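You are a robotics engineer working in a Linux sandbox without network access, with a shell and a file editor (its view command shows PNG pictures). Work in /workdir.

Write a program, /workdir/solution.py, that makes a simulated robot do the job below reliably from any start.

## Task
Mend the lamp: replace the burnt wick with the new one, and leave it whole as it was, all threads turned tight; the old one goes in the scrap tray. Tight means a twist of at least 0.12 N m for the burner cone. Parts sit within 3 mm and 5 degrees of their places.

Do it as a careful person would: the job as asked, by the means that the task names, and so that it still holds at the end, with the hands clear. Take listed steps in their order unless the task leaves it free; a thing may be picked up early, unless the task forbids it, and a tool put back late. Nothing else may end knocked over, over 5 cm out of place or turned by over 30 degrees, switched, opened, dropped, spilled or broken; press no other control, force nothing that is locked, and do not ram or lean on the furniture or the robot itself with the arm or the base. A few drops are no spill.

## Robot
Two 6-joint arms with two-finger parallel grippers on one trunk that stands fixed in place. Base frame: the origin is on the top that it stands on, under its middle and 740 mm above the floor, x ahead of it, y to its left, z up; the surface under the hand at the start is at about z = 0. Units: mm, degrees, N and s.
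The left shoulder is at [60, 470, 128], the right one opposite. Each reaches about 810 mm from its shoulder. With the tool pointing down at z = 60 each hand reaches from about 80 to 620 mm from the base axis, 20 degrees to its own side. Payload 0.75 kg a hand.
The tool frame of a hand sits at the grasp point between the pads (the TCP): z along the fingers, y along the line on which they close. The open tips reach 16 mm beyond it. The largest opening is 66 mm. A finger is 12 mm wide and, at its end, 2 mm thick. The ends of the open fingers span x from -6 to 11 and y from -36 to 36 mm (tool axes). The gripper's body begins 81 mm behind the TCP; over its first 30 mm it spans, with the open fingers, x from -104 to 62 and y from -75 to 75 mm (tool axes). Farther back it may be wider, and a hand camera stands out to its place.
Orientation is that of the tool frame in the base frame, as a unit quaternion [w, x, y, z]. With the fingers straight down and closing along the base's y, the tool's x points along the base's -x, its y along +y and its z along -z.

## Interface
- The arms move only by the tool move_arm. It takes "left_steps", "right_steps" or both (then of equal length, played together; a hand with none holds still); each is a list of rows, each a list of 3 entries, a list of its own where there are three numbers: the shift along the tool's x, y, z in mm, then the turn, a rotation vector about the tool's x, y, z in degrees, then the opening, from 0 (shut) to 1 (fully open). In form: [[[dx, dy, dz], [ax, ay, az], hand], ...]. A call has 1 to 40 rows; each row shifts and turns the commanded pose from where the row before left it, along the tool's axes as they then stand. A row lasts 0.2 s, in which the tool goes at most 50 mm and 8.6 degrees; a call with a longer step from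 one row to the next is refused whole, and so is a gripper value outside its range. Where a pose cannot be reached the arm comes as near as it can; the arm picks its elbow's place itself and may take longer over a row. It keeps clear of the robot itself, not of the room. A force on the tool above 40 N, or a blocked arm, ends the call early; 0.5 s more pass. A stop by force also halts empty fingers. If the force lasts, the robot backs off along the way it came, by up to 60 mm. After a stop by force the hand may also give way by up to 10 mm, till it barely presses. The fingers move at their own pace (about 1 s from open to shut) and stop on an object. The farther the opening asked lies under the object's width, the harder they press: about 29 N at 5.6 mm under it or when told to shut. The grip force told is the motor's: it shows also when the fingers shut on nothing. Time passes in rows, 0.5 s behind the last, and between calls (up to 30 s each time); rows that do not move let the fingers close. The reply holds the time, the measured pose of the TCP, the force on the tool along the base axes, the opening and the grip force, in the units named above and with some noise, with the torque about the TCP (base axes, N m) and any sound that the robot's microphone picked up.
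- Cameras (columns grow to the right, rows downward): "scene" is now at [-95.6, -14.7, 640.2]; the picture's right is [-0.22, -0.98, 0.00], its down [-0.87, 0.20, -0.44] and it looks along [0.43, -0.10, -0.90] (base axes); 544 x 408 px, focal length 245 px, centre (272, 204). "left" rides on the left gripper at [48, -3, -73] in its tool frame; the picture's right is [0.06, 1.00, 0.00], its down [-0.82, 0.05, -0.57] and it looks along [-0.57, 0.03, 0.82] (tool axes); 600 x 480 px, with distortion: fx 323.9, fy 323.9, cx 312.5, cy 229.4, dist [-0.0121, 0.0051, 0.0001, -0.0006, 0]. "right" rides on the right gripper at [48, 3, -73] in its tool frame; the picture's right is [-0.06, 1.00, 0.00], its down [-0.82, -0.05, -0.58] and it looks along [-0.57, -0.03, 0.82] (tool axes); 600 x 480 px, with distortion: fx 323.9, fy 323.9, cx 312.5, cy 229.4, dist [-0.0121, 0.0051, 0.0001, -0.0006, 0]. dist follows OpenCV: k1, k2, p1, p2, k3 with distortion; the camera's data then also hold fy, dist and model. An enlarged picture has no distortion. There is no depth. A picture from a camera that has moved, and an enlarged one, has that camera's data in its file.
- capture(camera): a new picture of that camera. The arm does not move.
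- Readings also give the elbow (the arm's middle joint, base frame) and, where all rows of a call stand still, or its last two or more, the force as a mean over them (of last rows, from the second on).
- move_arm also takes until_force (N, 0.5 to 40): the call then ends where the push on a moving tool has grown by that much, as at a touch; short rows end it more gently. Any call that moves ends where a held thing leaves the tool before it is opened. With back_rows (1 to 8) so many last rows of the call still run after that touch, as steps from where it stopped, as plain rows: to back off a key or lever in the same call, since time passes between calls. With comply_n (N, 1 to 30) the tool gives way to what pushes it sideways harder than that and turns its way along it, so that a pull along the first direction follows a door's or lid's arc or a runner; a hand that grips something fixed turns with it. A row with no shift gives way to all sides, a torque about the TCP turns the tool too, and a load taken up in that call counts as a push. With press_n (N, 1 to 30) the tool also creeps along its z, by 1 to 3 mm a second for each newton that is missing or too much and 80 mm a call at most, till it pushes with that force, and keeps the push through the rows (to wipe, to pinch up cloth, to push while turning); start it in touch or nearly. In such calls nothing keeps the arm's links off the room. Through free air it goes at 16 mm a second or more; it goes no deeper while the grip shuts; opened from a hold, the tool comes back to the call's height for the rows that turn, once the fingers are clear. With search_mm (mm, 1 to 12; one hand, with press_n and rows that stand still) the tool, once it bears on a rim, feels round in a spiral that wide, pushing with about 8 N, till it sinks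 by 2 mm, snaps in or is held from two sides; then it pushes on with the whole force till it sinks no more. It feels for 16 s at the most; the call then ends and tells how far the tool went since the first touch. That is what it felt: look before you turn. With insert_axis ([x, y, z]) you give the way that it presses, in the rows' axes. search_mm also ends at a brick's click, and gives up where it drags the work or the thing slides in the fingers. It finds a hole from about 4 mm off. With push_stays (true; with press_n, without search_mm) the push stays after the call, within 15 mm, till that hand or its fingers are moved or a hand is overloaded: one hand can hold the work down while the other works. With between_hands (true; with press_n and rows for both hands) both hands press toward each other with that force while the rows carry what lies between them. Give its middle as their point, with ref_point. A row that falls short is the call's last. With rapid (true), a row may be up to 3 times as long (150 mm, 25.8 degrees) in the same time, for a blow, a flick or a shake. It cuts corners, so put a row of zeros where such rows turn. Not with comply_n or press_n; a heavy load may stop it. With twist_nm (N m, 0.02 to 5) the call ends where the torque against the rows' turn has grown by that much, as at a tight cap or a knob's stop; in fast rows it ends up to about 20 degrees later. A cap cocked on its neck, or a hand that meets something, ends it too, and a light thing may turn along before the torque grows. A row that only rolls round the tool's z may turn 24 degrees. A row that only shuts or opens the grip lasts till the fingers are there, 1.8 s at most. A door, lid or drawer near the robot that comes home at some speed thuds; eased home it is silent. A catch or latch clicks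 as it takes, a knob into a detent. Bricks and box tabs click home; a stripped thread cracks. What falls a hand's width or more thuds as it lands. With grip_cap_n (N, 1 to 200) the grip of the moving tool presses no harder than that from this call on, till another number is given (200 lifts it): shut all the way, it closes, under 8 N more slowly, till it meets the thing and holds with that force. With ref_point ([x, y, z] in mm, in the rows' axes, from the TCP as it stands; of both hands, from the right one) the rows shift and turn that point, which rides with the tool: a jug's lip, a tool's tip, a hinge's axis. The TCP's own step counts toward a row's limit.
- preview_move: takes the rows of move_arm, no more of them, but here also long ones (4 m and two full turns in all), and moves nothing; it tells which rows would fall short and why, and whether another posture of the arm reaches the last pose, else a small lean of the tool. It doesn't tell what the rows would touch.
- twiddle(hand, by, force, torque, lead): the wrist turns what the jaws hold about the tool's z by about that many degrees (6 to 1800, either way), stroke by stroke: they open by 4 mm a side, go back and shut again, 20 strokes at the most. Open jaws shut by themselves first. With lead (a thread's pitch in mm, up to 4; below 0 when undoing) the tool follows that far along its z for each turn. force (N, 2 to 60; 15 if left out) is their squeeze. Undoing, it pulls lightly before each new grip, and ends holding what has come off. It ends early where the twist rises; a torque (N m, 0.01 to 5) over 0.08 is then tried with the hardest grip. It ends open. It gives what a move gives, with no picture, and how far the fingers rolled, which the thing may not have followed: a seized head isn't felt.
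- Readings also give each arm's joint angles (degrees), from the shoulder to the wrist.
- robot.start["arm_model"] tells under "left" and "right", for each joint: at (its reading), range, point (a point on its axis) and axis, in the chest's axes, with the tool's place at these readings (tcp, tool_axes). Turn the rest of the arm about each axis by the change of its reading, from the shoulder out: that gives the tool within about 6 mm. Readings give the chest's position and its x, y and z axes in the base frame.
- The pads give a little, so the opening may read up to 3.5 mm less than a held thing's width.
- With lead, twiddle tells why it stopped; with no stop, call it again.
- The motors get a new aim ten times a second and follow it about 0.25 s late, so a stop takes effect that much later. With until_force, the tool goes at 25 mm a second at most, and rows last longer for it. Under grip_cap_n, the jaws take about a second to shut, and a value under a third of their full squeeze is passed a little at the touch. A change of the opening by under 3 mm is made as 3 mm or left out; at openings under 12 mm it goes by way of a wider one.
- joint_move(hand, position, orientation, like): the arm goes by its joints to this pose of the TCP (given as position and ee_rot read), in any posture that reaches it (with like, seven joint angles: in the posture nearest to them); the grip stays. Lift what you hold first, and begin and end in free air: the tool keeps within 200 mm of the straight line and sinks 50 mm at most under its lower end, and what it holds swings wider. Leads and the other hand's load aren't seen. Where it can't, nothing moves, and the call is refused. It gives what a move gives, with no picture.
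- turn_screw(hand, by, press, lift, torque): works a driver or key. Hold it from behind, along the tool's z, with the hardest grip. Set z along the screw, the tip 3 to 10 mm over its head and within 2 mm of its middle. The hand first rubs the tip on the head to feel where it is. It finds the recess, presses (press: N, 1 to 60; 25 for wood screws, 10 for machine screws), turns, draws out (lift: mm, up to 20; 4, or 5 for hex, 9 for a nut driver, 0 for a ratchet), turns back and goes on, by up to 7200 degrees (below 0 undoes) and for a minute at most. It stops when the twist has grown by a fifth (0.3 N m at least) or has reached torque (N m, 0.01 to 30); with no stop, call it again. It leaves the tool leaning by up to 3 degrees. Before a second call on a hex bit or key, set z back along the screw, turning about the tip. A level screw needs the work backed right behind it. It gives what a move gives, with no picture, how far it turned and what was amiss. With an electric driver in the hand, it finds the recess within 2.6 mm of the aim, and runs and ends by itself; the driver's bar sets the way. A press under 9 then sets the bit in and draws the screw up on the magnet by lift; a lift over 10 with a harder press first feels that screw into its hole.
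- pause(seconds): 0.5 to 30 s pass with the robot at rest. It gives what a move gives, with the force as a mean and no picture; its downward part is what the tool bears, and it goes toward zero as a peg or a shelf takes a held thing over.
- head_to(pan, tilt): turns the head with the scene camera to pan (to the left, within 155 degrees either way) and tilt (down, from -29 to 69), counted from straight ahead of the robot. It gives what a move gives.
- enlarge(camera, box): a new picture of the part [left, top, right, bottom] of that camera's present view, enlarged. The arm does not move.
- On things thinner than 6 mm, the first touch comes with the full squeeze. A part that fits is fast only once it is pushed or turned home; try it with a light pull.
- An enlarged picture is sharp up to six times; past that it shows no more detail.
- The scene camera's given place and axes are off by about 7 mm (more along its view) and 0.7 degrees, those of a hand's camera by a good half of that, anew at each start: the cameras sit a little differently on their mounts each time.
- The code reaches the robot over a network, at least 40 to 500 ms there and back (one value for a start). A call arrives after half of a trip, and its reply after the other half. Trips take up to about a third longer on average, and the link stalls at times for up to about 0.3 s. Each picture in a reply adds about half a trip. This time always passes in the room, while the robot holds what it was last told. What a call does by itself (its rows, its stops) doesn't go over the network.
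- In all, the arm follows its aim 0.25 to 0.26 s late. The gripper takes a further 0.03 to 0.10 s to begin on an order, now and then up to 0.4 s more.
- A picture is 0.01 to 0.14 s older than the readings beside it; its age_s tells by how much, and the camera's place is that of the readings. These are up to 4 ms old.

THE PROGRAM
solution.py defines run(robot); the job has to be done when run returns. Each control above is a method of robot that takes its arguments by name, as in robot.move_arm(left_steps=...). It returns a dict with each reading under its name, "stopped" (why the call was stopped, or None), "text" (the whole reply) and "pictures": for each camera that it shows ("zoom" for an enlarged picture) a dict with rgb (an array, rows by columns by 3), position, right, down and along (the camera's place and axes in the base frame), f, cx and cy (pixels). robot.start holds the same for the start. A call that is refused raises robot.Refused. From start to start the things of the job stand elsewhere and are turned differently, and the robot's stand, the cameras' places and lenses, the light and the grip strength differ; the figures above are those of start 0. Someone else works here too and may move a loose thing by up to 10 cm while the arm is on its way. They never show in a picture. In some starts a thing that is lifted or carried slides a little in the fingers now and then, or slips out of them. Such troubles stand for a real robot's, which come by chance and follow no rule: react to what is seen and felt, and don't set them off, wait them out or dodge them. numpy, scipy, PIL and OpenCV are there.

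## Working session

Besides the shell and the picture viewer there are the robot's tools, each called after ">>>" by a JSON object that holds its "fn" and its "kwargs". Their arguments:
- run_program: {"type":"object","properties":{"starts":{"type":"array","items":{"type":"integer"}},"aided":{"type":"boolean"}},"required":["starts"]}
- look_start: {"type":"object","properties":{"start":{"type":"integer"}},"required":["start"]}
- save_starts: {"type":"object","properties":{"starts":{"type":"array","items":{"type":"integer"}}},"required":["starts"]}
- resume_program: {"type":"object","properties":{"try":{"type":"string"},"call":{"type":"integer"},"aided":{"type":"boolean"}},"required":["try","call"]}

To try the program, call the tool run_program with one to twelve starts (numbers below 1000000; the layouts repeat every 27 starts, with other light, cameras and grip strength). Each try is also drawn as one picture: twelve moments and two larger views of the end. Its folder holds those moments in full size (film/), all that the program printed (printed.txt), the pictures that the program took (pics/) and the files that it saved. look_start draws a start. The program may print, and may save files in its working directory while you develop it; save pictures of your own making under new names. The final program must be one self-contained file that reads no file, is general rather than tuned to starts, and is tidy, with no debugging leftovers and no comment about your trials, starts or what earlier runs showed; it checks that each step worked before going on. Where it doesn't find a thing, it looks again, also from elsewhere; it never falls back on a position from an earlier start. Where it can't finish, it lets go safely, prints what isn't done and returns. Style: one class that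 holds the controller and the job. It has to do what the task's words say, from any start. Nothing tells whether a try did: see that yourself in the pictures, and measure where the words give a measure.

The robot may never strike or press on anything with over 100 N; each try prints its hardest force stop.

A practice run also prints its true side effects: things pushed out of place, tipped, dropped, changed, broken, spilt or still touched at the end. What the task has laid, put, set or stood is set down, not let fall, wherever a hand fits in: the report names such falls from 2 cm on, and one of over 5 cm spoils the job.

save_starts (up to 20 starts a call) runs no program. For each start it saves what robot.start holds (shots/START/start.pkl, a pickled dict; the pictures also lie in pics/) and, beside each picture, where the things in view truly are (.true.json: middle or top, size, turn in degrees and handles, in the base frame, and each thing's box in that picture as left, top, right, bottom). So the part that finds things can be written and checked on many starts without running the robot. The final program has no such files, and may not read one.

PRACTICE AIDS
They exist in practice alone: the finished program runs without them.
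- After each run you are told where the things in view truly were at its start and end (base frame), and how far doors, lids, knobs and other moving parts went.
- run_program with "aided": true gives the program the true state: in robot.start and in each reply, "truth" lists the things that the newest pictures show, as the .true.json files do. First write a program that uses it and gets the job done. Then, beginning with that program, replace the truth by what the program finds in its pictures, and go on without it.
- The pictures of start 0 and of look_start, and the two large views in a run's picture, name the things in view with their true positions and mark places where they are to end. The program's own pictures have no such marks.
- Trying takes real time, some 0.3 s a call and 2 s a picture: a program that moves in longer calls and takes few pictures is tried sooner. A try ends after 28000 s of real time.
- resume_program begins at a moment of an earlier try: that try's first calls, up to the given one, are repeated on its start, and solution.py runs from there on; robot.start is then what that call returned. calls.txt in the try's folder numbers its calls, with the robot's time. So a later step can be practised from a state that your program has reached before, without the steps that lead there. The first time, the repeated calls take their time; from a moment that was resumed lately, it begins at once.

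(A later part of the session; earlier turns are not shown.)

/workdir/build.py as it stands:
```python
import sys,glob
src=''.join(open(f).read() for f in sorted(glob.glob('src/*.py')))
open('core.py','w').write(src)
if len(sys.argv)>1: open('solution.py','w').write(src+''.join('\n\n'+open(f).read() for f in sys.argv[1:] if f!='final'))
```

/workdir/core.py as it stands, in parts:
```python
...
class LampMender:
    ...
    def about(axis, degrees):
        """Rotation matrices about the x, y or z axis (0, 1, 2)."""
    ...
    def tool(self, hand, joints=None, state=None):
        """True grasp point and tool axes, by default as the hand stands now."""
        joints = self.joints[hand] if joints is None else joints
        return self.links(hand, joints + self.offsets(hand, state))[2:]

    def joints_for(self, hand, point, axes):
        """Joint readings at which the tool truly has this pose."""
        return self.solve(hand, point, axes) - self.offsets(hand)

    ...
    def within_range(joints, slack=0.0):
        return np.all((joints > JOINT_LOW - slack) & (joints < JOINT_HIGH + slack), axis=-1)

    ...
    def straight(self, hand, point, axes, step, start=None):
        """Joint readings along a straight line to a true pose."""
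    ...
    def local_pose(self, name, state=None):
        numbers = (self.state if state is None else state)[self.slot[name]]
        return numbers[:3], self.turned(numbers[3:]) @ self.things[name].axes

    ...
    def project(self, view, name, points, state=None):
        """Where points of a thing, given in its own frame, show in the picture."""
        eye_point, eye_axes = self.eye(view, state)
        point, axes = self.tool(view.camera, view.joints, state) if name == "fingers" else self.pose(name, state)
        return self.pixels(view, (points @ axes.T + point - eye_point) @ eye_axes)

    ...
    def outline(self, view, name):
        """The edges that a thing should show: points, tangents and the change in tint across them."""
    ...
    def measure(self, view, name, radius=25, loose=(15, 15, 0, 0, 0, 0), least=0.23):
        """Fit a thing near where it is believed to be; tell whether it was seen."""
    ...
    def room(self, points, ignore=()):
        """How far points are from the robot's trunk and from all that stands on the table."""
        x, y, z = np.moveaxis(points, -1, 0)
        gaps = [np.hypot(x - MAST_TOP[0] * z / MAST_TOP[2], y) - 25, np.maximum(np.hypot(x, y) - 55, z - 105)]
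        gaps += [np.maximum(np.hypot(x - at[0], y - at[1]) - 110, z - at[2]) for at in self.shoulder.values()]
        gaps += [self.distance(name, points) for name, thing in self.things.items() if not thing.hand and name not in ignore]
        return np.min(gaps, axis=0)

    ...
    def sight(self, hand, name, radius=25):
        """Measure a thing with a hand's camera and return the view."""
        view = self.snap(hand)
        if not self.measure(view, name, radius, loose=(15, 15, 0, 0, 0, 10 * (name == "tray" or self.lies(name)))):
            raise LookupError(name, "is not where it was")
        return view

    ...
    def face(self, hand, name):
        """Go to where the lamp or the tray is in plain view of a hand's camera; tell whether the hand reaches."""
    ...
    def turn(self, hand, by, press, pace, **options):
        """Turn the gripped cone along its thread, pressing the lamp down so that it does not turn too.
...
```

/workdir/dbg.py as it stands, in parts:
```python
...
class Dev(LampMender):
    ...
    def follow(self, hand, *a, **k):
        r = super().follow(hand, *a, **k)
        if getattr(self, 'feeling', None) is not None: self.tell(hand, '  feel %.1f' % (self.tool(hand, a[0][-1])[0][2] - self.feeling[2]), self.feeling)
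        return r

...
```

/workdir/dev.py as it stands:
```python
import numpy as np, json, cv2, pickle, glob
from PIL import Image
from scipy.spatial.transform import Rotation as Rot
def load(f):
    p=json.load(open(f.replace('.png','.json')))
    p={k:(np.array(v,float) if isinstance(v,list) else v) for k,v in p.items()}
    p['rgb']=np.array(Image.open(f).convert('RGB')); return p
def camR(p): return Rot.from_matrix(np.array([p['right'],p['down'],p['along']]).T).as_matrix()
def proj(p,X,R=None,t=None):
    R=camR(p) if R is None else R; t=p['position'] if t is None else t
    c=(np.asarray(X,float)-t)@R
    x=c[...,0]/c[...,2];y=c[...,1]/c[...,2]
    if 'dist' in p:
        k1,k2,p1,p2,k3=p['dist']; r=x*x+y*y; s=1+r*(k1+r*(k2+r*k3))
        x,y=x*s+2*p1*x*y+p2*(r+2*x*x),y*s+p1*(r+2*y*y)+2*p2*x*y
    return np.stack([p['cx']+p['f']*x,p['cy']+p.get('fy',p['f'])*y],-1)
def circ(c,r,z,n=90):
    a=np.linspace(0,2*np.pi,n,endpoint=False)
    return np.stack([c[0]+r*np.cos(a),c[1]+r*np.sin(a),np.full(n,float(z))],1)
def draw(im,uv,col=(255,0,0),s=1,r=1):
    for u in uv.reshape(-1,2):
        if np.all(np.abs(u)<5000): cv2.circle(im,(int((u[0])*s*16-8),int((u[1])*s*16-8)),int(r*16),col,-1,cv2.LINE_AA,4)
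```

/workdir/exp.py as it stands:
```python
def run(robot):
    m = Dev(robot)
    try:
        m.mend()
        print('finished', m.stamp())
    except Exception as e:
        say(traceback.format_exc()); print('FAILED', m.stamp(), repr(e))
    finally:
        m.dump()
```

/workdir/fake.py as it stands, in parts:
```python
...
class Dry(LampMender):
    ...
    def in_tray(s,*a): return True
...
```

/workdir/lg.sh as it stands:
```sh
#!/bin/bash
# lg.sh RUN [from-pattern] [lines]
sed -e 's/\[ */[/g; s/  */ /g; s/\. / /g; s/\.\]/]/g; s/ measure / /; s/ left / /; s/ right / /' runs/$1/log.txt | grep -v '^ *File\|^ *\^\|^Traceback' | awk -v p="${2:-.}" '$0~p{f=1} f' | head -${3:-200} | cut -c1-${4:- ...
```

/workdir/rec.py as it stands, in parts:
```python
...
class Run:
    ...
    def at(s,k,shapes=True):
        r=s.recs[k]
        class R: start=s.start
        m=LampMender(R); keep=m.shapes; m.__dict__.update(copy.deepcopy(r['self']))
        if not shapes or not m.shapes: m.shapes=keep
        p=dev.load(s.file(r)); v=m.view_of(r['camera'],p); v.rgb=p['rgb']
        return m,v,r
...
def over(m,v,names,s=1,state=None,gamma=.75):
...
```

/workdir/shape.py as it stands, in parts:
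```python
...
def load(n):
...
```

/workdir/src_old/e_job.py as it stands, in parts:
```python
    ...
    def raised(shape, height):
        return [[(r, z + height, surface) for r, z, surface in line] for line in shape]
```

```bash
cd /workdir && ./lg.sh 024_start19 "chimney lamp" 170 200 | grep -v 'relax\|choose\|travel\|move\*[0-9] .*q \[.*xx' | sed -e 's/Tz [-0-9.]* w [0-9.]* q.*//; s/shot [0-9]* rec [0-9]* //; s/ tcp \[[^]]*\]//' | cut -c1-150 | head -120
```

```text
===== c315 t598 chimney lamp
 grasp 0.4 z [0.0, -0.0, -1.0] hover 42 lift 42
 c318 t604 chimney ok m0.42 q0.43 s3 [17 242.3 0 ] d[0.4 0.3 0 ] true [23 243] z0 tilt 0 yaw -76.0
 c319 t606 move*1 err [-0.5 -1.1 1 ] F [1.0, 8.3, -3.4] 
 c320 t606 chimney ok m0.42 q0.42 s0 [17 242.4 0 ] d[-0 0.1 0 ] true [23 243] z0 tilt 0 yaw -76.0
 c323 t612 move*2 err [-0.3 0 -0.4] F [2.9, 6.8, -4.1] 
 c324 t612 chimney ok m0.43 q0.43 s0 [16.9 242.4 0 ] d[-0.1 -0 -0 ] true [23 243] z0 tilt 0 yaw -76.0
 c326 t616 squeeze 19.5 F [-0.9, -3.6, 0.7] 
 c327 t618 move*1 err [0.3 0.4 0.1] F [1.0, -3.0, -8.0] 
 c329 t623 chimney ok m0.40 q0.41 s1 [185.3 58 170.7] d[-1.3 -0.1 0.1] inhand [-0.1 -0.1 116.1] rot [0.1 -0.6] true [190 58] z173 tilt 1 yaw -56.0
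 c331 t627 lamp ok m0.54 q0.54 s1 [127.9 114.1 0.1] d[0.3 -0.1 -0 ] true [132 114] z0 tilt 0 yaw -56.0
 c332 t629 move*1 err [-0.7 0.1 0.5] F [0.0, -1.9, -6.2] 
 c334 t632 move*2 err [-0.5 0.1 -0.4] F [3.8, -12.6, 4.7] 
 c335 t632 lamp ok m0.57 q0.57 s0 [128 113.9 0.1] d[0.1 -0.2 -0 ] true [132 114] z0 tilt 0 yaw -56.0
 c340 t640 move*5 err [-1 -1 0] F [-1.6, 5.0, -1.8] 
 c341 t641 feel 10.5 err [1.2 0.9 9.7] F [1.3, -10.7, 5.6] 
 c342 t642 feel 8.0 err [0.8 0.9 9.5] F [2.5, -11.5, 7.0] 
 c343 t643 feel 5.5 err [0.6 0.7 9.5] F [2.5, -11.3, 10.5] 
 c345 t648 move*1 err [0.7 -0.2 -0.4] F [-0.4, 8.2, -9.2] 
 SEAT False
 c347 t650 chimney ok m0.35 q0.36 s3 [185.8 65.8 174.7] d[3.4 -0.1 0.5] inhand [3.3 -0.2 116.5] rot [0.2 1.3] true [190 64] z175 tilt 3 yaw -60.0
 c349 t654 lamp ok m0.50 q0.50 s1 [130.2 97.5 0.1] d[2.3 -16.4 0 ] true [134 96] z0 tilt 0 yaw -57.0
 c351 t658 move*2 err [0.4 -0.4 1 ] F [0.3, 0.5, 4.2] 
 c353 t661 move*2 err [-0.5 0.1 0.8] F [0.9, -5.9, -3.4] 
 c354 t661 lamp ok m0.56 q0.56 s0 [130.4 96.8 0.1] d[0.2 -0.7 0 ] true [134 96] z0 tilt 0 yaw -57.0
 c359 t668 move*5 err [0.2 0.4 0.9] F [-0.6, 10.8, -4.3] 
 c360 t669 feel 11.4 err [-0.4 -0.2 10.8] F [-0.3, -0.8, 4.9] 
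 c361 t671 feel 8.9 err [-0.4 -0.2 9.4] F [-0.7, 0.3, 7.4] 
 c362 t672 feel 6.4 err [-0 -0.5 9.1] F [1.7, -12.0, 10.5] 
 c363 t673 feel 3.9 err [0.1 -0.3 9.1] F [3.4, -10.8, 12.5] 
 c365 t677 move*1 err [-0.1 0.3 0.3] F [-2.5, 11.9, -9.9] 
 SEAT False
 c367 t680 chimney ok m0.35 q0.36 s2 [206 66.7 173.2] d[0.1 -0.1 -0.1] inhand [3.4 -0.3 116.4] rot [0.3 1.4] true [209 67] z174 tilt 1 yaw -61.0
 c369 t683 lamp ok m0.54 q0.54 s0 [130.4 96.9 0.1] d[-0 0.1 -0 ] true [134 96] z0 tilt 0 yaw -57.0
 c370 t685 move*1 err [-0.5 -0.5 0.5] F [1.3, -5.9, -1.3] 
 c375 t692 move*5 err [-0.4 0.1 2.5] F [-1.2, 10.1, -6.2] 
 c376 t692 lamp ok m0.53 q0.53 s0 [130.4 97 0.1] d[0 0.1 0 ] true [134 96] z0 tilt 0 yaw -57.0
 c381 t699 move*5 err [0.6 -0.4 0.3] F [-1.5, 4.9, -1.5] 
 c382 t701 feel 10.8 err [-1.2 0.4 10.2] F [3.6, -13.4, 5.5] 
 c383 t702 feel 8.3 err [-0.7 0.3 9.5] F [0.2, -14.0, 8.7] 
 c384 t703 feel 5.8 err [-0.6 1.1 9.4] F [2.4, -11.3, 8.9] 
 c385 t704 feel 3.3 err [-0.2 1.5 9.1] F [2.3, -11.2, 10.5] 
 c387 t708 move*1 err [-0.4 1.6 2 ] F [-1.7, 12.2, -9.3] 
 SEAT False
 c389 t711 chimney ok m0.38 q0.38 s1 [205.5 69.4 173.4] d[0.3 -0.1 -0.1] inhand [3.6 -0.4 116.4] rot [0.3 1.5] true [208 68] z174 tilt 2 yaw -63.0
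 c391 t714 lamp ok m0.53 q0.53 s0 [130.4 97 0.1] d[0 -0 0] true [134 96] z0 tilt 0 yaw -57.0
 c396 t722 move*5 err [-0.5 -1.1 0.5] F [-0.9, -1.6, 5.7] 
 c400 t728 move*4 err [-0.4 -0.5 -0 ] F [1.6, -8.3, 5.0] 
 c401 t728 lamp ok m0.56 q0.56 s0 [130.4 96.9 0.1] d[0 -0.1 0 ] true [134 96] z0 tilt 0 yaw -57.0
 c405 t734 move*4 err [0.3 0.4 -0.3] F [2.1, -10.1, 1.7] 
 c406 t735 feel 10.2 err [0.1 0.5 11.6] F [0.5, -2.7, 4.9] 
 c407 t736 feel 7.7 err [-0.1 0.3 9.2] F [1.3, -3.2, 5.1] 
 c408 t737 feel 5.2 err [-0.8 -1.4 8.7] F [3.2, -12.5, 15.7] 
 c410 t742 move*1 err [-0.5 2 4 ] F [-2.6, 12.7, -9.1] 
 SEAT False
 c412 t744 chimney ok m0.40 q0.40 s0 [204.9 66.6 174.4] d[-0 -0 -0] inhand [3.6 -0.4 116.3] rot [0.3 1.4] true [208 66] z176 tilt 1 yaw -64.0
 c414 t747 lamp ok m0.55 q0.55 s0 [130.4 96.8 0.1] d[0 -0.1 0 ] true [134 96] z0 tilt 0 yaw -57.0
 c418 t753 move*4 err [0.5 0.5 -0.4] F [-1.8, 6.3, -6.9] 
 c422 t760 move*4 err [-0.2 0.2 0.3] F [2.9, -2.6, 5.8] 
 c423 t760 lamp ok m0.57 q0.57 s0 [130.4 96.8 0.1] d[-0 -0 -0] true [134 96] z0 tilt 0 yaw -57.0
 c424 t762 move*1 err [0.7 0.2 0.3] F [1.3, -3.0, 6.2] 
 c425 t763 feel 10.8 err [-0.4 -0.3 10.1] F [3.4, -13.0, 6.0] 
 c426 t764 feel 8.3 err [0.9 0.4 9.3] F [5.0, -13.8, 6.6] 
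 c427 t766 feel 5.8 err [-0.3 0.1 9.4] F [3.6, -5.5, 14.8] 
 c429 t770 move*1 err [-4 0.4 2.4] F [-2.5, 12.3, -9.0] 
 SEAT False
 c431 t772 chimney ok m0.38 q0.38 s1 [208.2 68.5 173.8] d[0 -0.1 -0.4] inhand [3.6 -0.4 116 ] rot [0.4 1.2] true [211 67] z174 tilt 0 yaw -64.0
 c433 t776 lamp ok m0.54 q0.54 s0 [130.4 96.8 0.1] d[-0 -0 0] true [134 97] z0 tilt 0 yaw -57.0
 c438 t783 move*5 err [0.3 0.4 1 ] F [-2.1, 4.7, -7.6] 
 c443 t790 move*5 err [1.2 -0.6 -2.3] F [1.2, -12.3, 5.1] 
 c444 t790 lamp ok m0.56 q0.56 s0 [130.4 96.8 0.1] d[-0 0 -0] true [134 97] z0 tilt 0 yaw -57.0
 c449 t797 move*5 err [0.2 -0.5 -0.1] F [1.1, -2.8, 2.8] 
 c450 t798 feel 10.4 err [0.6 0.5 10.9] F [2.6, -12.1, 3.7] 
 c451 t800 feel 7.9 err [-2.1 0.4 10.8] F [1.0, 2.1, 1.3] 
 c452 t801 feel 5.4 err [-2.3 0.5 9.1] F [1.7, -5.3, 12.6] 
 c454 t805 move*1 err [2.6 1.9 5.5] F [-1.6, 12.2, -9.2] 
 SEAT False
 c456 t808 chimney ok m0.43 q0.43 s1 [201.4 66.9 173.4] d[-1.8 -0 0.2] inhand [1.8 -0.5 116.1] rot [0.4 0.4] true [204 67] z174 tilt 1 yaw -64.0
 c458 t811 lamp ok m0.54 q0.54 s0 [130.4 96.8 0.1] d[-0 0 -0] true [134 97] z0 tilt 0 yaw -57.0
 c463 t818 move*5 err [-0.9 -1.1 -0.2] F [-1.8, 11.6, -8.3] 
 c468 t826 move*5 err [0.6 0.1 -2.2] F [3.3, -14.4, 4.5] 
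 c469 t826 lamp ok m0.55 q0.55 s0 [130.4 96.8 0.1] d[-0 -0 -0] true [134 97] z0 tilt 0 yaw -57.0
 c471 t829 move*2 err [0.8 0.1 0.6] F [0.9, -0.5, -7.2] 
 c472 t830 feel 11.1 err [-0.6 0.1 10.7] F [3.6, -14.0, 6.0] 
 c473 t831 feel 8.6 err [0.1 0.3 9.4] F [2.8, -13.2, 5.5] 
 c474 t833 feel 6.1 err [1.1 -0.1 6.7] F [1.4, -2.8, 5.5] 
 c475 t834 feel 3.6 err [0.5 -0.1 3.3] F [4.4, -3.3, 5.7] 
 c476 t835 feel 1.1 err [0.7 -0.1 1.3] F [3.4, -2.9, 6.2] 
 c477 t836 feel -1.4 err [-0.3 -0.7 -0.6] F [4.7, -11.3, 14.8] 
 c478 t837 feel -3.9 err [-0.6 -0.5 -0.5] F [4.3, -11.9, 17.7] 
 c479 t839 feel -6.4 err [-0.7 -0.5 -0.7] F [4.4, -11.7, 19.8] 
 SEAT True
 c482 t844 move*1 err [0 2.1 1.9] F [-1.8, 11.3, -8.3] 
 c484 t846 lamp ok m0.54 q0.57 s9 [130 98.1 0.1] d[-0.4 1.3 -0 ] true [134 97] z0 tilt 0 yaw -57.0
 c484 t846 shot 81 sits chimney True m0.49 q0.49 s0 d[-0 -0 -0 -0.1 0.1 0 ] true [133 97] z112 tilt 0 yaw -65.0 | true [134 97] z0 tilt 0 yaw -57.0
===== c484 t846 shade lamp
 grasp 0.1 z [0.0, -0.0, -1.0] hover 40 lift 40
 c487 t852 shade ok m0.79 q0.79 s2 [320.8 119.7 -0 ] d[0.1 0.2 -0 ] true [326 119] z0 tilt 0 yaw -36.0
 c488 t855 move*1 err [-0.5 0.3 -1.7] F [6.1, -9.4, 2.1] 
 c489 t855 shade ok m0.79 q0.79 s0 [320.8 119.7 -0 ] d[-0 0 -0] true [326 119] z0 tilt 0 yaw -36.0
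 c495 t864 move*5 err [1.1 0.5 -1.4] F [8.3, -10.0, -0.3] 
 c496 t864 shade ok m0.74 q0.74 s1 [320.8 119.7 -0 ] d[0 -0 -0] true [326 119] z0 tilt 0 yaw -36.0
 c498 t868 squeeze 19.9 F [0.7, -1.3, 0.3] 
 c499 t870 move*1 err [-0 -0.2 -3.5] F [-0.4, -1.9, -8.7] 
 c501 t874 lamp ok m0.47 q0.48 s2 [128.5 98.2 0.1] d[0.4 0 0 ] true [134 97] z0 tilt 0 yaw -57.0
 c503 t881 shade ok m0.64 q0.64 s1 [130.2 95.4 241.6] d[-0.3 -0.2 0.3] inhand [2.4 -0.2 78.4] rot [0.2 -0.2] true [136 92] z240 tilt 1 yaw -71.0
 c504 t883 move*1 err [-0.3 0.5 0.2] F [3.4, -17.2, 10.5] 
 c509 t893 move*5 err [0.2 0.2 3.1] F [-0.8, 11.2, -7.6] 
 c510 t893 shade ok m0.66 q0.66 s0 [128.8 98.3 145.1] d[0 -0 -0] inhand [2.4 -0.2 78.4] rot [0.3 -0.1] true [135 97] z145 tilt 0 yaw -71.0
 c515 t900 move*5 err [0.7 -0 -1.3] F [2.8, -10.9, 2.8] 
 c516 t901 feel 6.2 err [0.3 0 7.7] F [1.7, -9.6, 4.5] 
 c517 t903 feel 3.7 err [0.1 0.4 5.6] F [2.7, -9.5, 2.8] 
 c518 t904 feel 1.2 err [-0.2 0.4 1.6] F [-0.2, -1.9, 4.2] 
 c519 t905 feel -1.3 err [0.1 -0.1 0.2] F [1.2, -3.3, 9.6] 
 c520 t906 feel -3.8 err [0.2 -0.5 -0 ] F [1.1, -4.6, 17.0] 
 SEAT True
 c523 t912 move*1 err [1.1 -0.3 1.4] F [-1.7, 13.0, -8.2] 
 c525 t914 lamp ok m0.44 q0.46 s5 [127.2 99.9 0.1] d[-1.3 1.7 -0 ] true [134 97] z0 tilt 0 yaw -57.0
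 c525 t914 shot 88 sits shade True m0.76 q0.76 s1 d[0.1 0.1 0.7 0.5 0.9 0 ] true [135 96] z127 tilt 0 yaw -70.0 | true [134 97] z0 tilt 0 yaw -57.0
 c527 t918 move*1 err [0.4 -0.3 -0.7] F [-2.4, 13.7, -10.5] 
```

```bash
cd /workdir && python3 - <<'EOF'
import pickle, numpy as np, solution
d=pickle.load(open('runs/024_start19/log.pkl','rb'))
for i in range(335,350):
    n,kw,r=d['log'][i]
    t=[x for x in r.get('truth') or [] if 'lamp base' in x['name']]
    print(i,n,len(kw.get('left_steps',[])), r.get('left_position'), r.get('left_contact_force'), [(x['centre'],x['yaw']) for x in t])
for r in [x for x in d['records'] if x['call'] in (329,347,456) and x['what']=='measure']: print(r['call'], d['records'].index(r) if 0 else '', r['shot'])
EOF
grep -n 'c329\|c347\|c456\|c389' runs/024_start19/log.txt | cut -c1-60
```

```text
335 capture 0 None None [([132.0, 114.0, 67.0], -56.0)]
336 move_arm 4 [124.1, 107.1, 246.4] [-0.3, -1.2, 5.6] [([132.0, 114.0, 67.0], -56.0)]
337 move_arm 2 [126.0, 107.3, 244.2] [-0.7, -2.2, 4.0] [([132.0, 114.0, 67.0], -56.0)]
338 move_arm 2 [123.1, 105.6, 245.2] [-2.1, 13.0, -6.2] [([132.0, 114.0, 67.0], -56.0)]
339 move_arm 2 [125.1, 107.4, 243.6] [-1.1, -0.6, 2.3] [([132.0, 114.0, 67.0], -56.0)]
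340 move_arm 2 [123.6, 105.5, 244.3] [-1.6, 5.0, -1.8] [([132.0, 114.0, 67.0], -56.0)]
341 move_arm 2 [125.7, 107.4, 240.8] [1.3, -10.7, 5.6] [([132.0, 114.0, 67.0], -56.0)]
342 move_arm 2 [125.4, 107.4, 240.8] [2.5, -11.5, 7.0] [([132.0, 114.0, 67.0], -56.0)]
343 move_arm 2 [125.2, 107.2, 240.8] [2.5, -11.3, 10.5] [([132.0, 114.0, 67.0], -56.0)]
344 move_arm 2 [125.1, 107.4, 241.1] [-1.5, 0.6, -4.7] [([132.0, 114.0, 67.0], -56.0)]
345 move_arm 11 [125.3, 106.6, 282.8] [-0.4, 8.2, -9.2] [([134.0, 96.0, 67.0], -57.0)]
346 move_arm 10 [186.1, 56.3, 295.3] [-5.5, 14.8, -9.9] [([134.0, 96.0, 67.0], -57.0)]
347 capture 0 None None [([134.0, 96.0, 67.0], -57.0)]
348 move_arm 11 [124.3, 106.4, 279.9] [4.3, -13.9, 7.2] [([134.0, 96.0, 67.0], -57.0)]
349 capture 0 None None [([134.0, 96.0, 67.0], -57.0)]
329  60
347  63
456  78
292:      c329 t623 shot 60 rec 130 left measure chimney ok 
308:      c347 t650 shot 63 rec 136 left measure chimney ok 
342:      c389 t711 shot 69 rec 148 left measure chimney ok 
390:      c456 t808 shot 78 rec 166 left measure chimney ok 
```

```bash
cd /workdir && cat > t6.py <<'EOF'
from rec import *
R=Run('024_start19')
ims=[]
for k in (130,148,166):
    m,v,r=R.at(k); m.measure(v,'chimney',25,loose=(3,0,6,0,3,0)); print(m.local_pose('chimney')[0], m.state[m.slot['chimney']][3:], m.project(v,'chimney',np.array([(0,0,0.),(0,0,125)])))
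    a=over(m,v,['chimney'],s=3)[40*3:290*3,200*3:420*3]; b=cv2.resize((255*(v.rgb/255.)**.75).astype(np.uint8),None,fx=3,fy=3,interpolation=cv2.INTER_CUBIC)[40*3:290*3,200*3:420*3]
    ims.append(a)
cv2.imwrite('v.png',np.hstack(ims)[...,::-1])
EOF
python3 t6.py
```

```text
[ -0.1   -0.1  116.08] [ 0.1  -0.57  0.  ] [[319.31 108.16]
 [326.26 243.78]]
[  3.61  -0.36 116.35] [0.31 1.46 0.  ] [[319.2  100.97]
 [326.73 245.48]]
[  1.89  -0.49 116.12] [0.38 0.46 0.  ] [[318.65 104.3 ]
 [327.04 244.51]]
```

View /workdir/v.png

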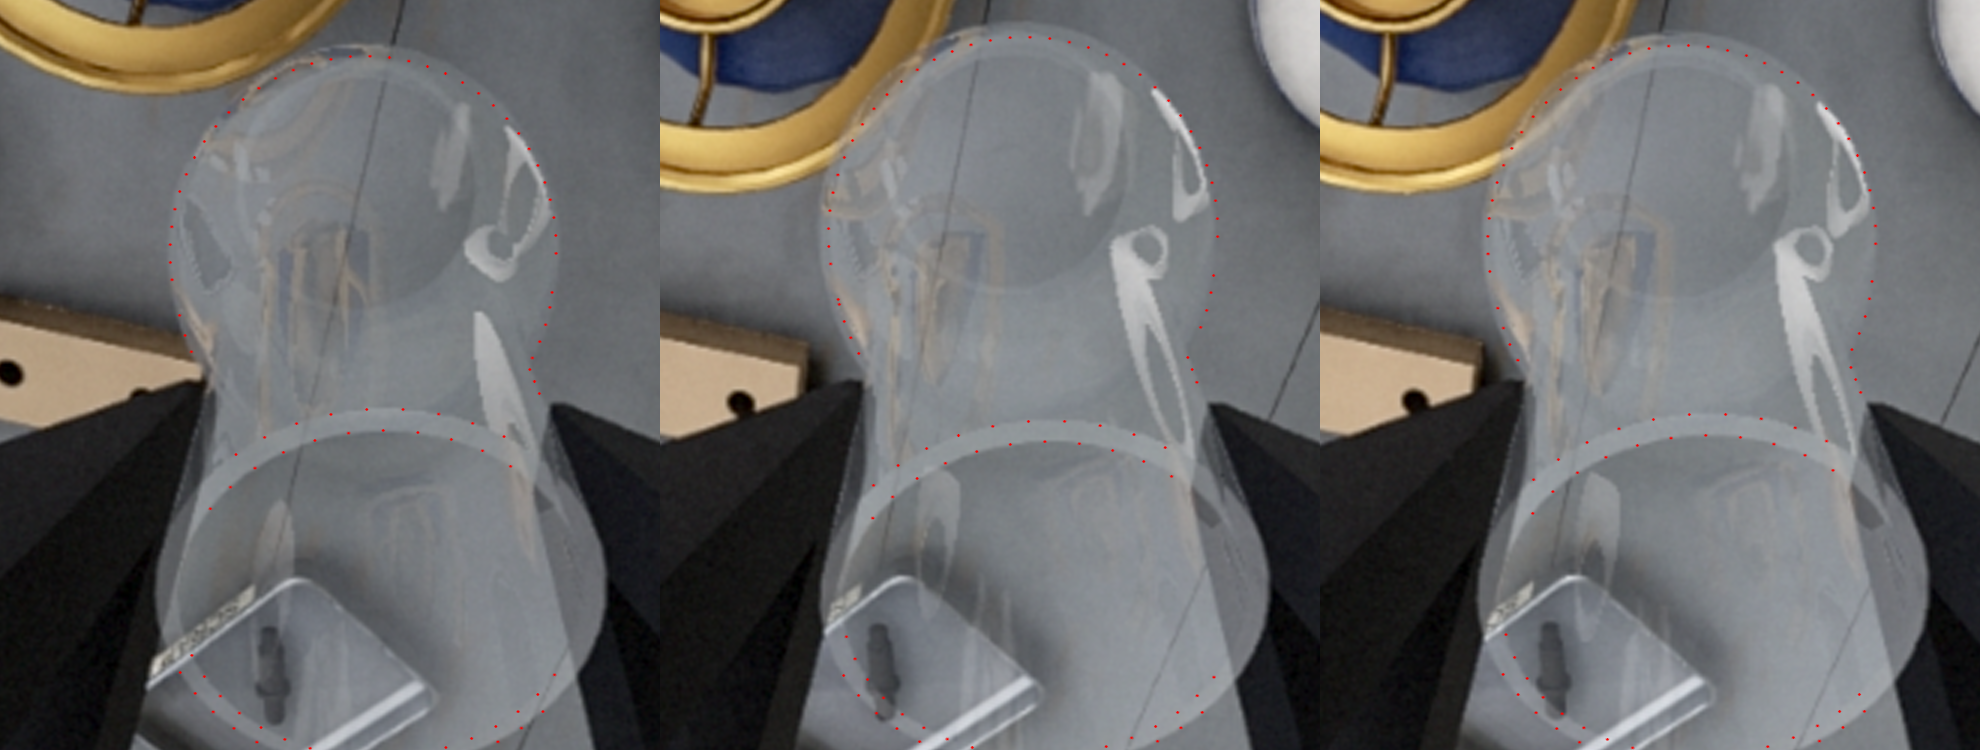

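```bash
cd /workdir && cat > t6.py <<'EOF'
from rec import *
import sys
ims=[]
for run in sys.argv[1:]:
    R=Run(run)
    c0=R.L['points']['chimney>lamp'][0]
    ks=[k for k,r in enumerate(R.recs) if r['what']=='measure' and r['args'][0]=='chimney' and r['call']>c0 and r['self']['things']['chimney'].hand]
    m,v,r=R.at(ks[0]); m.measure(v,'chimney',25,loose=(3,0,6,0,3,0)); print(run, len(ks), m.local_pose('chimney')[0], m.state[m.slot['chimney']][3:])
    g=v.rgb[30:190,230:410].astype(float); lo,hi=np.percentile(g[50:110,60:120],(2,90)); mid=np.median(g); g=np.clip((g-mid)*4+110,0,255).astype(np.uint8)
    im=cv2.resize(g,None,fx=3,fy=3,interpolation=cv2.INTER_CUBIC)
    e=m.outline(v,'chimney'); dev.draw(im,m.project(v,'chimney',e.points)+.5-(230,30),s=3,r=1)
    a=np.radians(np.arange(0,360,15))
    dev.draw(im,m.project(v,'chimney',np.c_[21*np.cos(a),21*np.sin(a),0*a])+.5-(230,30),(0,255,0),s=3,r=1)
    ims.append(im)
cv2.imwrite('v.png',np.vstack([np.hstack(ims[:3]),np.hstack(ims[3:6])])[...,::-1])
EOF
python3 t6.py 024_start19 024_start12 024_start5 024_start6 024_start9 024_start11
```

```text
024_start19 7 [ -0.1   -0.1  116.08] [ 0.1  -0.57  0.  ]
024_start12 1 [  3.06   0.07 116.32] [-0.02 -0.04  0.  ]
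024_start5 1 [  2.79   0.13 115.45] [-0.17  0.28  0.  ]
024_start6 1 [  2.85   0.08 116.84] [-0.11  0.11  0.  ]
024_start9 1 [  0.89  -0.18 115.53] [ 0.24 -0.04  0.  ]
024_start11 1 [  2.37  -0.18 115.88] [0.21 0.11 0.  ]
```

View /workdir/v.png

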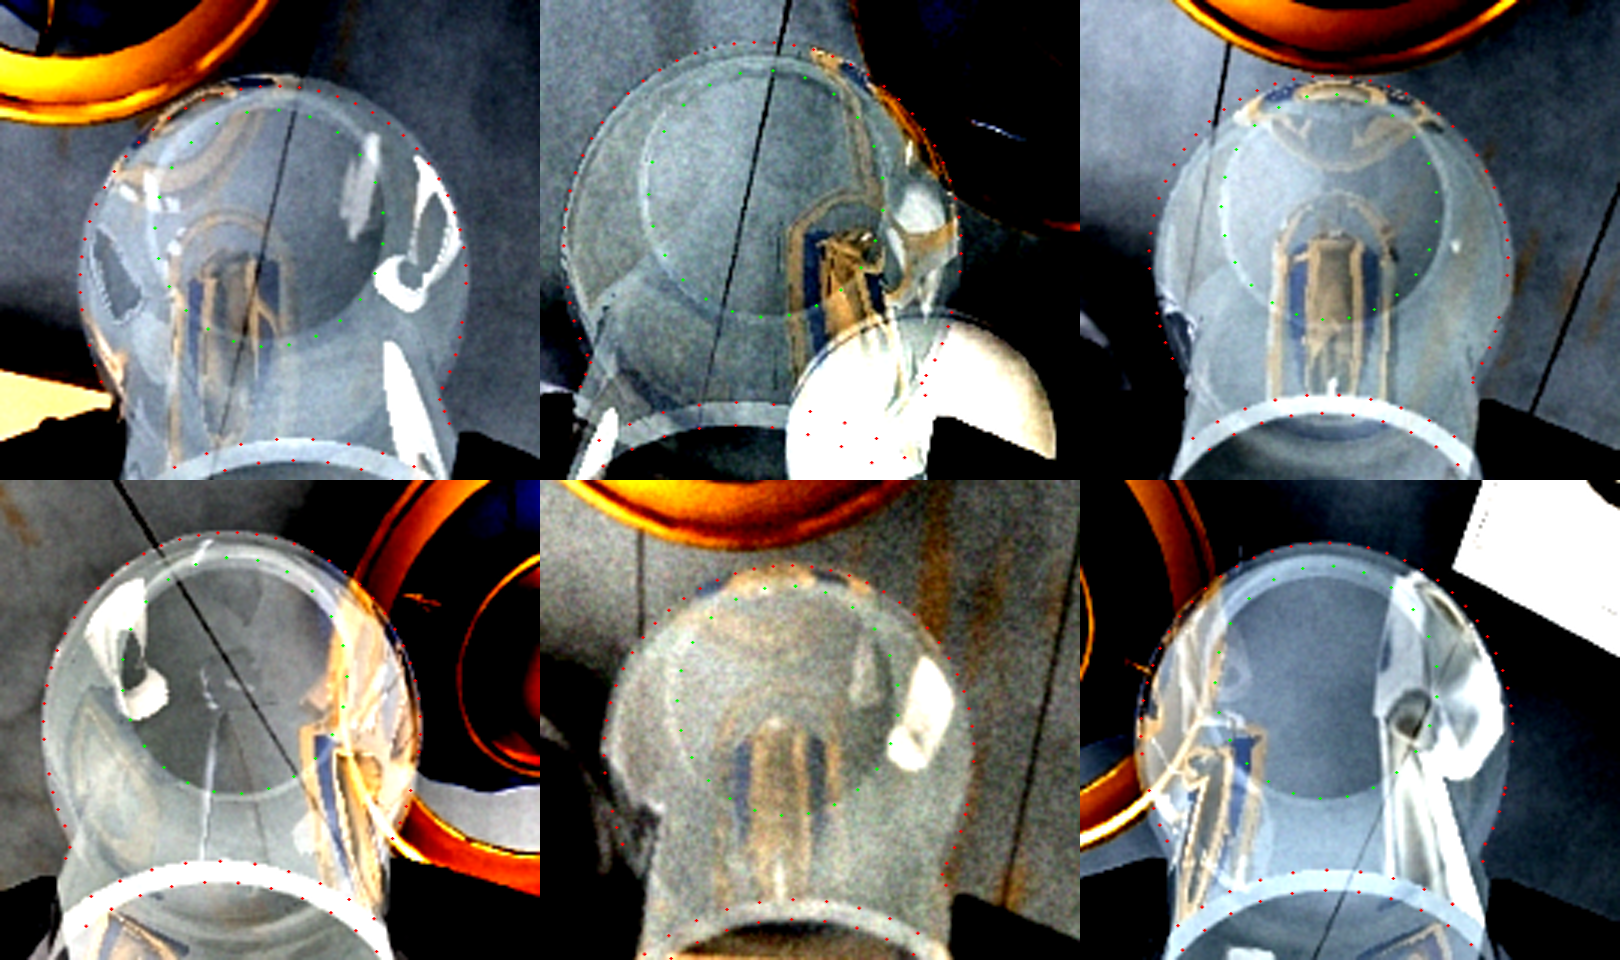

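```bash
cd /workdir && cat > ed.py <<'EOF'
def sub(path, old, new):
    path='src/'+[f for f in __import__('os').listdir('src') if f.startswith(path)][0]
    s=open(path).read()
    assert s.count(old)==1, (path, old, s.count(old))
    open(path,'w').write(s.replace(old,new))
EOF
python3 - <<'EOF'
from ed import sub
sub('d','''"""About how far points are from a thing; below zero inside it."""''','''"""About how far points are from a thing; below zero inside it or under an overhang."""''')
sub('d','''np.maximum(z0 - z, z - z1)))''','''np.maximum(-z, z - z1)))''')
sub('d','''            detours.append([joints, *raised[self.within_range(raised)], *drawn_in])''',
'''            swung_ahead = [np.r_[share * joints[0], joints[1:]] for share in (0.88, 0.72)]
            detours.append([joints, *raised[self.within_range(raised)], *drawn_in, *swung_ahead])''')
sub('b','''        done = self.follow(hand, self.straight(hand, point, axes, step))
        for _ in range(4 if within and done else 0):
            now_point, now_axes = self.tool(hand)
            if np.linalg.norm(now_point - point + (now_axes - axes) @ tip) < within:
                break
            self.follow(hand, [self.joints_for(hand, point, axes)], gain=0.8)
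        return done
''','''        done = self.follow(hand, self.straight(hand, point, axes, step))
        for _ in range(4 if within else 0):
            now_point, now_axes = self.tool(hand)
            if not done or np.linalg.norm(now_point - point) > 14:
                raise LookupError("lamp", f"or something else has stopped the {hand} hand")
            if np.linalg.norm(now_point - point + (now_axes - axes) @ tip) < within:
                break
            done = self.follow(hand, [self.joints_for(hand, point, axes)], gain=0.8)
''')
sub('e','''        points = point + self.about(2, np.arange(0, 360, 20)) @ (80, 0, 0)
        feet = points + axes @ foot
        behind = feet + np.multiply.outer(np.linspace(0, 1, 7), sight * feet[0, 2] / -sight[2])[:, None]
        costs = 0.1 * np.maximum(60 - self.room(behind), 0).mean(0) + np.maximum(18 - self.room(behind).min(0), 0)
''','''        shifts = np.vstack([self.about(2, np.arange(0, 360, 20)) @ (radius, 0, 0) for radius in (80, 130)])
        points, feet = point + shifts, point + shifts + axes @ foot
        behind = feet + np.multiply.outer(np.linspace(0, 1, 7), sight * feet[0, 2] / -sight[2])[:, None]
        crowded = np.maximum(np.linspace(45, 75, 7)[:, None] - self.room(behind), 0)
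        costs = 0.1 * crowded.mean(0) + 0.2 * crowded.max(0) + 0.01 * np.linalg.norm(shifts, axis=1)
''')
sub('e','''        """Put the held part in its seat, trying a little beside if it meets the rim; tell whether the hand reaches."""''',
'''        """Put the held part in its seat, trying a little beside if it meets the rim; tell whether this grip will do."""''')
sub('e','''        for attempt in range(10):
            spin''','''        for attempt in range(7):
            spin''')
sub('e','''            raise RuntimeError(f"the {name} does not go into its seat")''','''            return False''')
EOF
python3 build.py dbg.py exp.py; cat fake.py | head -70
```

```text
"""Kinematic stand-in for planner checks."""
from core import *
import pickle,json,sys,time,traceback
np.set_printoptions(precision=0,suppress=True,linewidth=200)
class Fake:
    def __init__(s,n):
        s.start=pickle.load(open(f'shots/{n}/start.pkl','rb')); s.r={k:v for k,v in s.start.items() if k!='pictures'}; s.w=0; s.t=0; s.calls=0
        s.pose={h:(np.array(s.r[h+'_position'],float),Rotation.from_quat(np.roll(s.r[h+'_ee_rot'],-1)).as_matrix()) for h in HANDS}
    def move_arm(s,left_steps=None,right_steps=None,**k):
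        h='left' if left_steps else 'right'; rows=left_steps or right_steps; p,A=s.pose[h]
        for d,a,o in rows:
            assert np.linalg.norm(d)<=50 and np.linalg.norm(a)<=24
            p=p+A@d; A=A@Rotation.from_rotvec(a,degrees=True).as_matrix()
        s.pose[h]=p,A; s.t+=.2*len(rows)+.8; s.calls+=1
        m=s.m; q=m.solve(h,p,A); old=m.joints[h]
        c=q-WEIGHT_LEAD; q=np.clip(old,c-FRICTION_LEAD,c+FRICTION_LEAD); p,A=m.links(h,q)[2:]
        r=dict(s.r); r[h+'_position']=p; r[h+'_ee_rot']=np.roll(Rotation.from_matrix(A).as_quat(),1); r[h+'_grip_width']=66*o if o else s.w
        r['stopped']='twist' if 'twist_nm' in k and s.twists>1 else None; s.twists=getattr(s,'twists',0)+('twist_nm' in k)*(len(rows)>2); r['text']=''; s.r=r
        return r
class Dry(LampMender):
    def snap(s,c): return None
    def measure(s,*a,**k): return True
    def view_of(s,*a): return None
    def best_fit(s,*a): return None
    def in_tray(s,*a): return True
    def sits(s,v,n): s.stack(s.on_lamp+[n]); return True
    def squeeze(s,h,n): s.robot.w=PARTS[n].width-1; super().squeeze(h,n)
    def feel_down(s,h,p,A,b): s.move(h,p,A); return 0
    def look_around(s,names):
        s.survey()
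        for n in names: s.put(n,*s.T[n])
    def choose(s,h,points,axes,rises,opening,ignore,costs=0.):
        r=super().choose(h,points,axes,rises,opening,ignore,costs); len(rises)<=2 and s.note.append('%s%.1f'%(h[0]*(3-len(rises)),r[0])); return r
    def pick(s,n,g): s.note.append('%s%.1f/%.0f'%(g.hand[0].upper(),g.cost,np.degrees(np.arccos(-g.axes[2,2])))); return super().pick(n,g)
    def bring(s,n,p): s.note.append('|'+n[:3]); super().bring(n,p)
    def park(s,h,n,t): super().park(h,n,t); s.note.append('@%d,%d'%tuple(s.where(n)[:2].round(-1)))
    def stroke_range(s,h): r=super().stroke_range(h); s.note.append(str(r) if np.ptp(r)<300 else ''); return r
def layout(n):
    T={}
    for c in ('scene','left','right'):
        for t in json.load(open(f'shots/{n}/pics/000_{c}.true.json'))['things']: T[t['name']]=t
    o={}
    for k,t in (('lamp','blue lamp base'),('leaflet','leaflet'),('tray','scrap tray'),('new wick','new wick')):
        t=T.get(t) or dict(centre=[400,450],yaw=-90); o[k]=np.r_[t.get('centre',t.get('top'))[:2],0.],LampMender.about(2,t['yaw'])
        if t.get('tilt'): A=LampMender.about(2,-93)@LampMender.about(1,97); o[k]=np.r_[t['centre'][:2],7.8]-26*A[:,2],A
    y=[y for y in (-70,-120,-170,-20,30) if all(np.hypot(*(o[k][0][:2]-(110,y)))>d for k,d in (('lamp',100),('tray',85),('new wick',40)))]
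    o['block']=np.array([110,(y or [-400])[0],0.]),np.eye(3)
    return o
if __name__=='__main__':
  for n in map(int,sys.argv[1:]):
    f=Fake(n); m=Dry(f); f.m=m; f.twists=0; m.T=layout(n); m.note=[]; t=time.time()
    try: m.mend(); r='ok'
    except (RuntimeError,LookupError) as e: r=repr(e)
    print(n,r,'%.0fs sim %.0fs %d calls'%(time.time()-t,f.t,f.calls),*[x for x in m.note if x],flush=True)
```

```bash
cd /workdir && (OMP_NUM_THREADS=1 timeout 560 python3 fake.py $(seq 0 13) > f1.txt 2>&1 &  OMP_NUM_THREADS=1 timeout 560 python3 fake.py $(seq 14 26) > f2.txt 2>&1; wait); cat f1.txt f2.txt | sed -e 's/ l[0-9]*\.[0-9]//g; s/ r[0-9]*\.[0-9]//g; s/ ll[0-9.]*//g; s/ rr[0-9.]*//g; s/ sim.*calls//' | cut -c1-220
```

```text
The cone does not get tight
The cone does not get tight
The cone does not get tight
The cone does not get tight
The cone does not get tight
The cone does not get tight
The cone does not get tight
The cone does not get tight
The cone does not get tight
The cone does not get tight
Traceback (most recent call last):
  File "/workdir/core.py", line 1328, in attempt
    action(*arguments)
    ~~~~~~^^^^^^^^^^^^
  File "/workdir/fake.py", line 35, in bring
    def bring(s,n,p): s.note.append('|'+n[:3]); super().bring(n,p)
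                                                ~~~~~~~~~~~~~^^^^^
  File "/workdir/core.py", line 1282, in bring
    raise RuntimeError(f"the {name} could not be brought to the {place}")
RuntimeError: the cone could not be brought to the lamp

During handling of the above exception, another exception occurred:

Traceback (most recent call last):
  File "/workdir/fake.py", line 52, in <module>
    try: m.mend(); r='ok'
         ~~~~~~^^
  File "/workdir/core.py", line 1338, in mend
    if self.attempt(self.bring, name, place):
       ~~~~~~~~~~~~^^^^^^^^^^^^^^^^^^^^^^^^^
  File "/workdir/core.py", line 1329, in attempt
    except (RuntimeError, LookupError, ValueError, self.robot.Refused) as trouble:
                                                   ^^^^^^^^^^^^^^^^^^
AttributeError: 'Fake' object has no attribute 'Refused'
The cone does not get tight
The cone does not get tight
The cone does not get tight
The cone does not get tight
The cone does not get tight
The cone does not get tight
The cone does not get tight
The cone does not get tight
The cone does not get tight
The cone does not get tight
Traceback (most recent call last):
  File "/workdir/core.py", line 1328, in attempt
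    action(*arguments)
    ~~~~~~^^^^^^^^^^^^
  File "/workdir/fake.py", line 35, in bring
    def bring(s,n,p): s.note.append('|'+n[:3]); super().bring(n,p)
                                                ~~~~~~~~~~~~~^^^^^
  File "/workdir/core.py", line 1282, in bring
    raise RuntimeError(f"the {name} could not be brought to the {place}")
RuntimeError: the cone could not be brought to the lamp

During handling of the above exception, another exception occurred:

Traceback (most recent call last):
  File "/workdir/fake.py", line 52, in <module>
    try: m.mend(); r='ok'
         ~~~~~~^^
  File "/workdir/core.py", line 1338, in mend
    if self.attempt(self.bring, name, place):
       ~~~~~~~~~~~~^^^^^^^^^^^^^^^^^^^^^^^^^
  File "/workdir/core.py", line 1329, in attempt
    except (RuntimeError, LookupError, ValueError, self.robot.Refused) as trouble:
                                                   ^^^^^^^^^^^^^^^^^^
AttributeError: 'Fake' object has no attribute 'Refused'
```

```bash
cd /workdir && python3 - <<'EOF'
s=open('fake.py').read()
s=s.replace("class Fake:\n","class Fake:\n    Refused=KeyError\n")
s=s.replace("    def in_tray(s,*a): return True\n","    def in_tray(s,h,n): return s.face(h,'tray')\n    def turn(s,h,by,*a,**k):\n        r=super().turn(h,by,*a,**k); r.twist=.3; r.angle=max(r.angle,270*(not r.done)); return r\n")
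open('fake.py','w').write(s)
EOF
(OMP_NUM_THREADS=1 timeout 560 python3 fake.py $(seq 0 13) > f1.txt 2>&1 &  OMP_NUM_THREADS=1 timeout 560 python3 fake.py $(seq 14 26) > f2.txt 2>&1; wait); cat f1.txt f2.txt | grep -v 'is mended' | sed -e 's/ l[0-9]*\.[0-9]//g; s/ r[0-9]*\.[0-9]//g; s/ ll[0-9.]*//g; s/ rr[0-9.]*//g; s/ sim.*calls//' | cut -c1-220 | head -40
```

```text
0 ok 1s |sha L0.0/0 @40,180 |chi L0.0/0 @380,180 |con L0.0/0 @360,60 |bur L0.0/0 |new L1.4/10 |con L0.1/0 |chi L0.1/0 |sha L0.1/0
1 ok 2s |sha L0.0/0 @260,-40 |chi L0.0/0 @160,300 |con L0.0/0 @160,0 |bur L0.0/0 linf @100,0 R0.3/0 |new L0.0/0 |con L0.2/0 |chi L0.6/0 |sha L1.0/0
2 ok 1s |sha L0.0/0 @280,100 |chi L0.0/0 @240,240 |con L0.0/0 @180,20 |bur L0.0/0 |new L1.2/0 |con L0.1/0 |chi L0.0/0 |sha L0.0/0
3 ok 1s |sha L0.0/0 @240,320 |chi L0.0/0 @280,40 |con L0.0/0 @20,260 |bur L0.0/0 |new L0.1/0 |con L1.2/0 |chi L0.0/0 |sha L0.5/0
4 ok 2s |sha L0.1/0 @240,340 |chi L0.1/0 @300,40 |con L0.2/0 @160,40 |bur L0.1/0 |new R16.0/2 @300,-140 R13.3/39 @240,-40 L0.5/0 |con L0.0/0 |chi L0.0/0 |sha L0.7/0
5 ok 1s |sha L0.0/0 @300,120 |chi L0.0/0 @200,300 |con L0.0/0 @160,40 |bur L0.0/0 |new L0.0/0 |con L0.0/0 |chi L0.4/0 |sha L0.0/0
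6 ok 1s |sha R1.3/20 @380,-260 |chi R0.7/10 @40,-180 |con R0.0/0 @380,-120 |bur R0.0/0 |new R2.6/10 |con R0.3/0 |chi R0.7/0 |sha R2.0/10
7 ok 1s |sha L0.0/0 @240,160 |chi L0.0/0 @380,140 |con L0.1/0 @240,20 |bur L0.1/0 |new L0.2/0 |con L0.1/0 |chi L0.1/0 |sha L0.0/0
8 ok 1s |sha L0.1/0 @240,80 |chi L0.1/0 @380,100 |con L0.2/0 @140,260 |bur L0.1/0 |new L4.0/20 |con L1.1/0 |chi L0.1/0 |sha L0.0/0
9 ok 1s |sha L0.0/0 @260,80 |chi L0.0/0 @380,160 |con L0.0/0 @380,40 |bur L0.0/0 |new L0.1/0 |con L0.1/0 |chi L0.3/0 |sha L0.0/0
10 ok 1s |sha L0.1/0 @40,180 |chi L0.0/0 @260,280 |con L0.0/0 @360,60 |bur L0.0/0 linf @120,0 R1.8/0 |new L1.4/10 |con L0.1/0 |chi L0.1/0 |sha L0.1/0
11 ok 2s |sha L1.0/10 @60,160 |chi L0.3/0 @220,240 |con L0.0/0 @380,20 |bur L0.0/0 linf @220,-80 R0.5/0 |new L6.1/10 |con L0.7/0 |chi L0.2/0 |sha L1.6/10
12 ok 1s |sha L0.0/0 @140,40 |chi L0.0/0 @160,320 |con L0.0/0 @240,-60 |bur L0.0/0 |new L2.2/10 |con L0.8/0 |chi L0.9/0 |sha L0.0/0
13 ok 1s |sha L0.0/0 @280,60 |chi L0.0/0 @200,340 |con L0.0/0 @220,-40 |bur L0.0/0 |new L2.9/10 |con L0.1/0 |chi L0.7/0 |sha L0.0/0
14 ok 1s |sha L0.0/0 @320,120 |chi L0.0/0 @220,260 |con L0.0/0 @280,-20 |bur L0.0/0 |new L0.0/0 |con L0.1/0 |chi L0.1/0 |sha L0.0/0
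15 ok 1s |sha L1.4/20 @340,120 |chi L0.8/10 @200,300 |con L0.0/0 @220,180 |bur L0.0/0 |new L0.2/0 |con L0.2/0 |chi L1.4/0 |sha L2.3/10
16 ok 1s |sha L0.2/0 @60,160 |chi L0.0/0 @380,160 |con L0.0/0 @380,40 |bur L0.0/0 linf @280,-40 R0.1/0 |new L2.3/0 |con L0.1/0 |chi L0.1/0 |sha L0.1/0
17 ok 1s |sha L0.0/0 @320,140 |chi L0.0/0 @220,320 |con L0.0/0 @240,20 |bur L0.0/0 |new L0.8/0 |con L0.0/0 |chi L0.4/0 |sha L0.0/0
18 ok 1s |sha L0.8/10 @20,240 |chi L0.1/0 @380,60 |con L0.0/0 @140,220 |bur L0.0/0 |new L0.1/0 |con L0.7/0 |chi L0.6/0 |sha L1.5/0
19 ok 1s |sha L0.0/0 @320,120 |chi L0.0/0 @20,240 |con L0.0/0 @200,260 |bur L0.0/0 |new L0.0/0 |con L0.7/0 |chi L0.3/0 |sha L0.0/0
20 ok 1s |sha R1.5/20 @300,-140 |chi R1.0/10 @340,-280 |con R0.1/0 @360,-20 |bur R0.0/0 |new R6.1/10 |con R0.2/0 |chi R1.4/10 |sha R2.6/20
21 ok 1s |sha L0.0/0 @320,140 |chi L0.0/0 @20,280 |con L0.0/0 @320,0 |bur L0.0/0 |new L0.0/0 |con L0.1/0 |chi L0.7/0 |sha L0.0/0
22 ok 1s |sha L0.0/0 @340,80 |chi L0.0/0 @160,280 |con L0.0/0 @240,160 |bur L0.0/0 |new L0.1/0 |con L0.1/0 |chi L0.4/0 |sha L0.0/0
23 ok 1s |sha L0.7/10 @20,220 |chi L0.0/0 @380,120 |con L0.0/0 @160,260 |bur L0.0/0 |new L1.9/10 |con L1.1/0 |chi L0.1/0 |sha L0.7/0
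24 ok 1s |sha L0.0/0 @200,60 |chi L0.0/0 @140,280 |con L0.0/0 @200,180 |bur L0.0/0 |new L0.7/0 |con L0.6/0 |chi L0.5/0 |sha L0.0/0
25 ok 1s |sha L0.0/0 @280,80 |chi L0.0/0 @20,160 |con L0.0/0 @140,80 |bur L0.0/0 |new L1.9/10 |con L0.6/0 |chi L0.0/0 |sha L0.0/0
The lamp or something else has stopped the left hand
26 ok 1s |sha L0.8/10 @60,180 |chi L0.1/0 @220,240 |con L0.0/0 @360,120 |bur L0.0/0 L0.0/0 |new L6.6/20 |con L0.2/0 |chi L0.1/0 |sha L1.7/10
```

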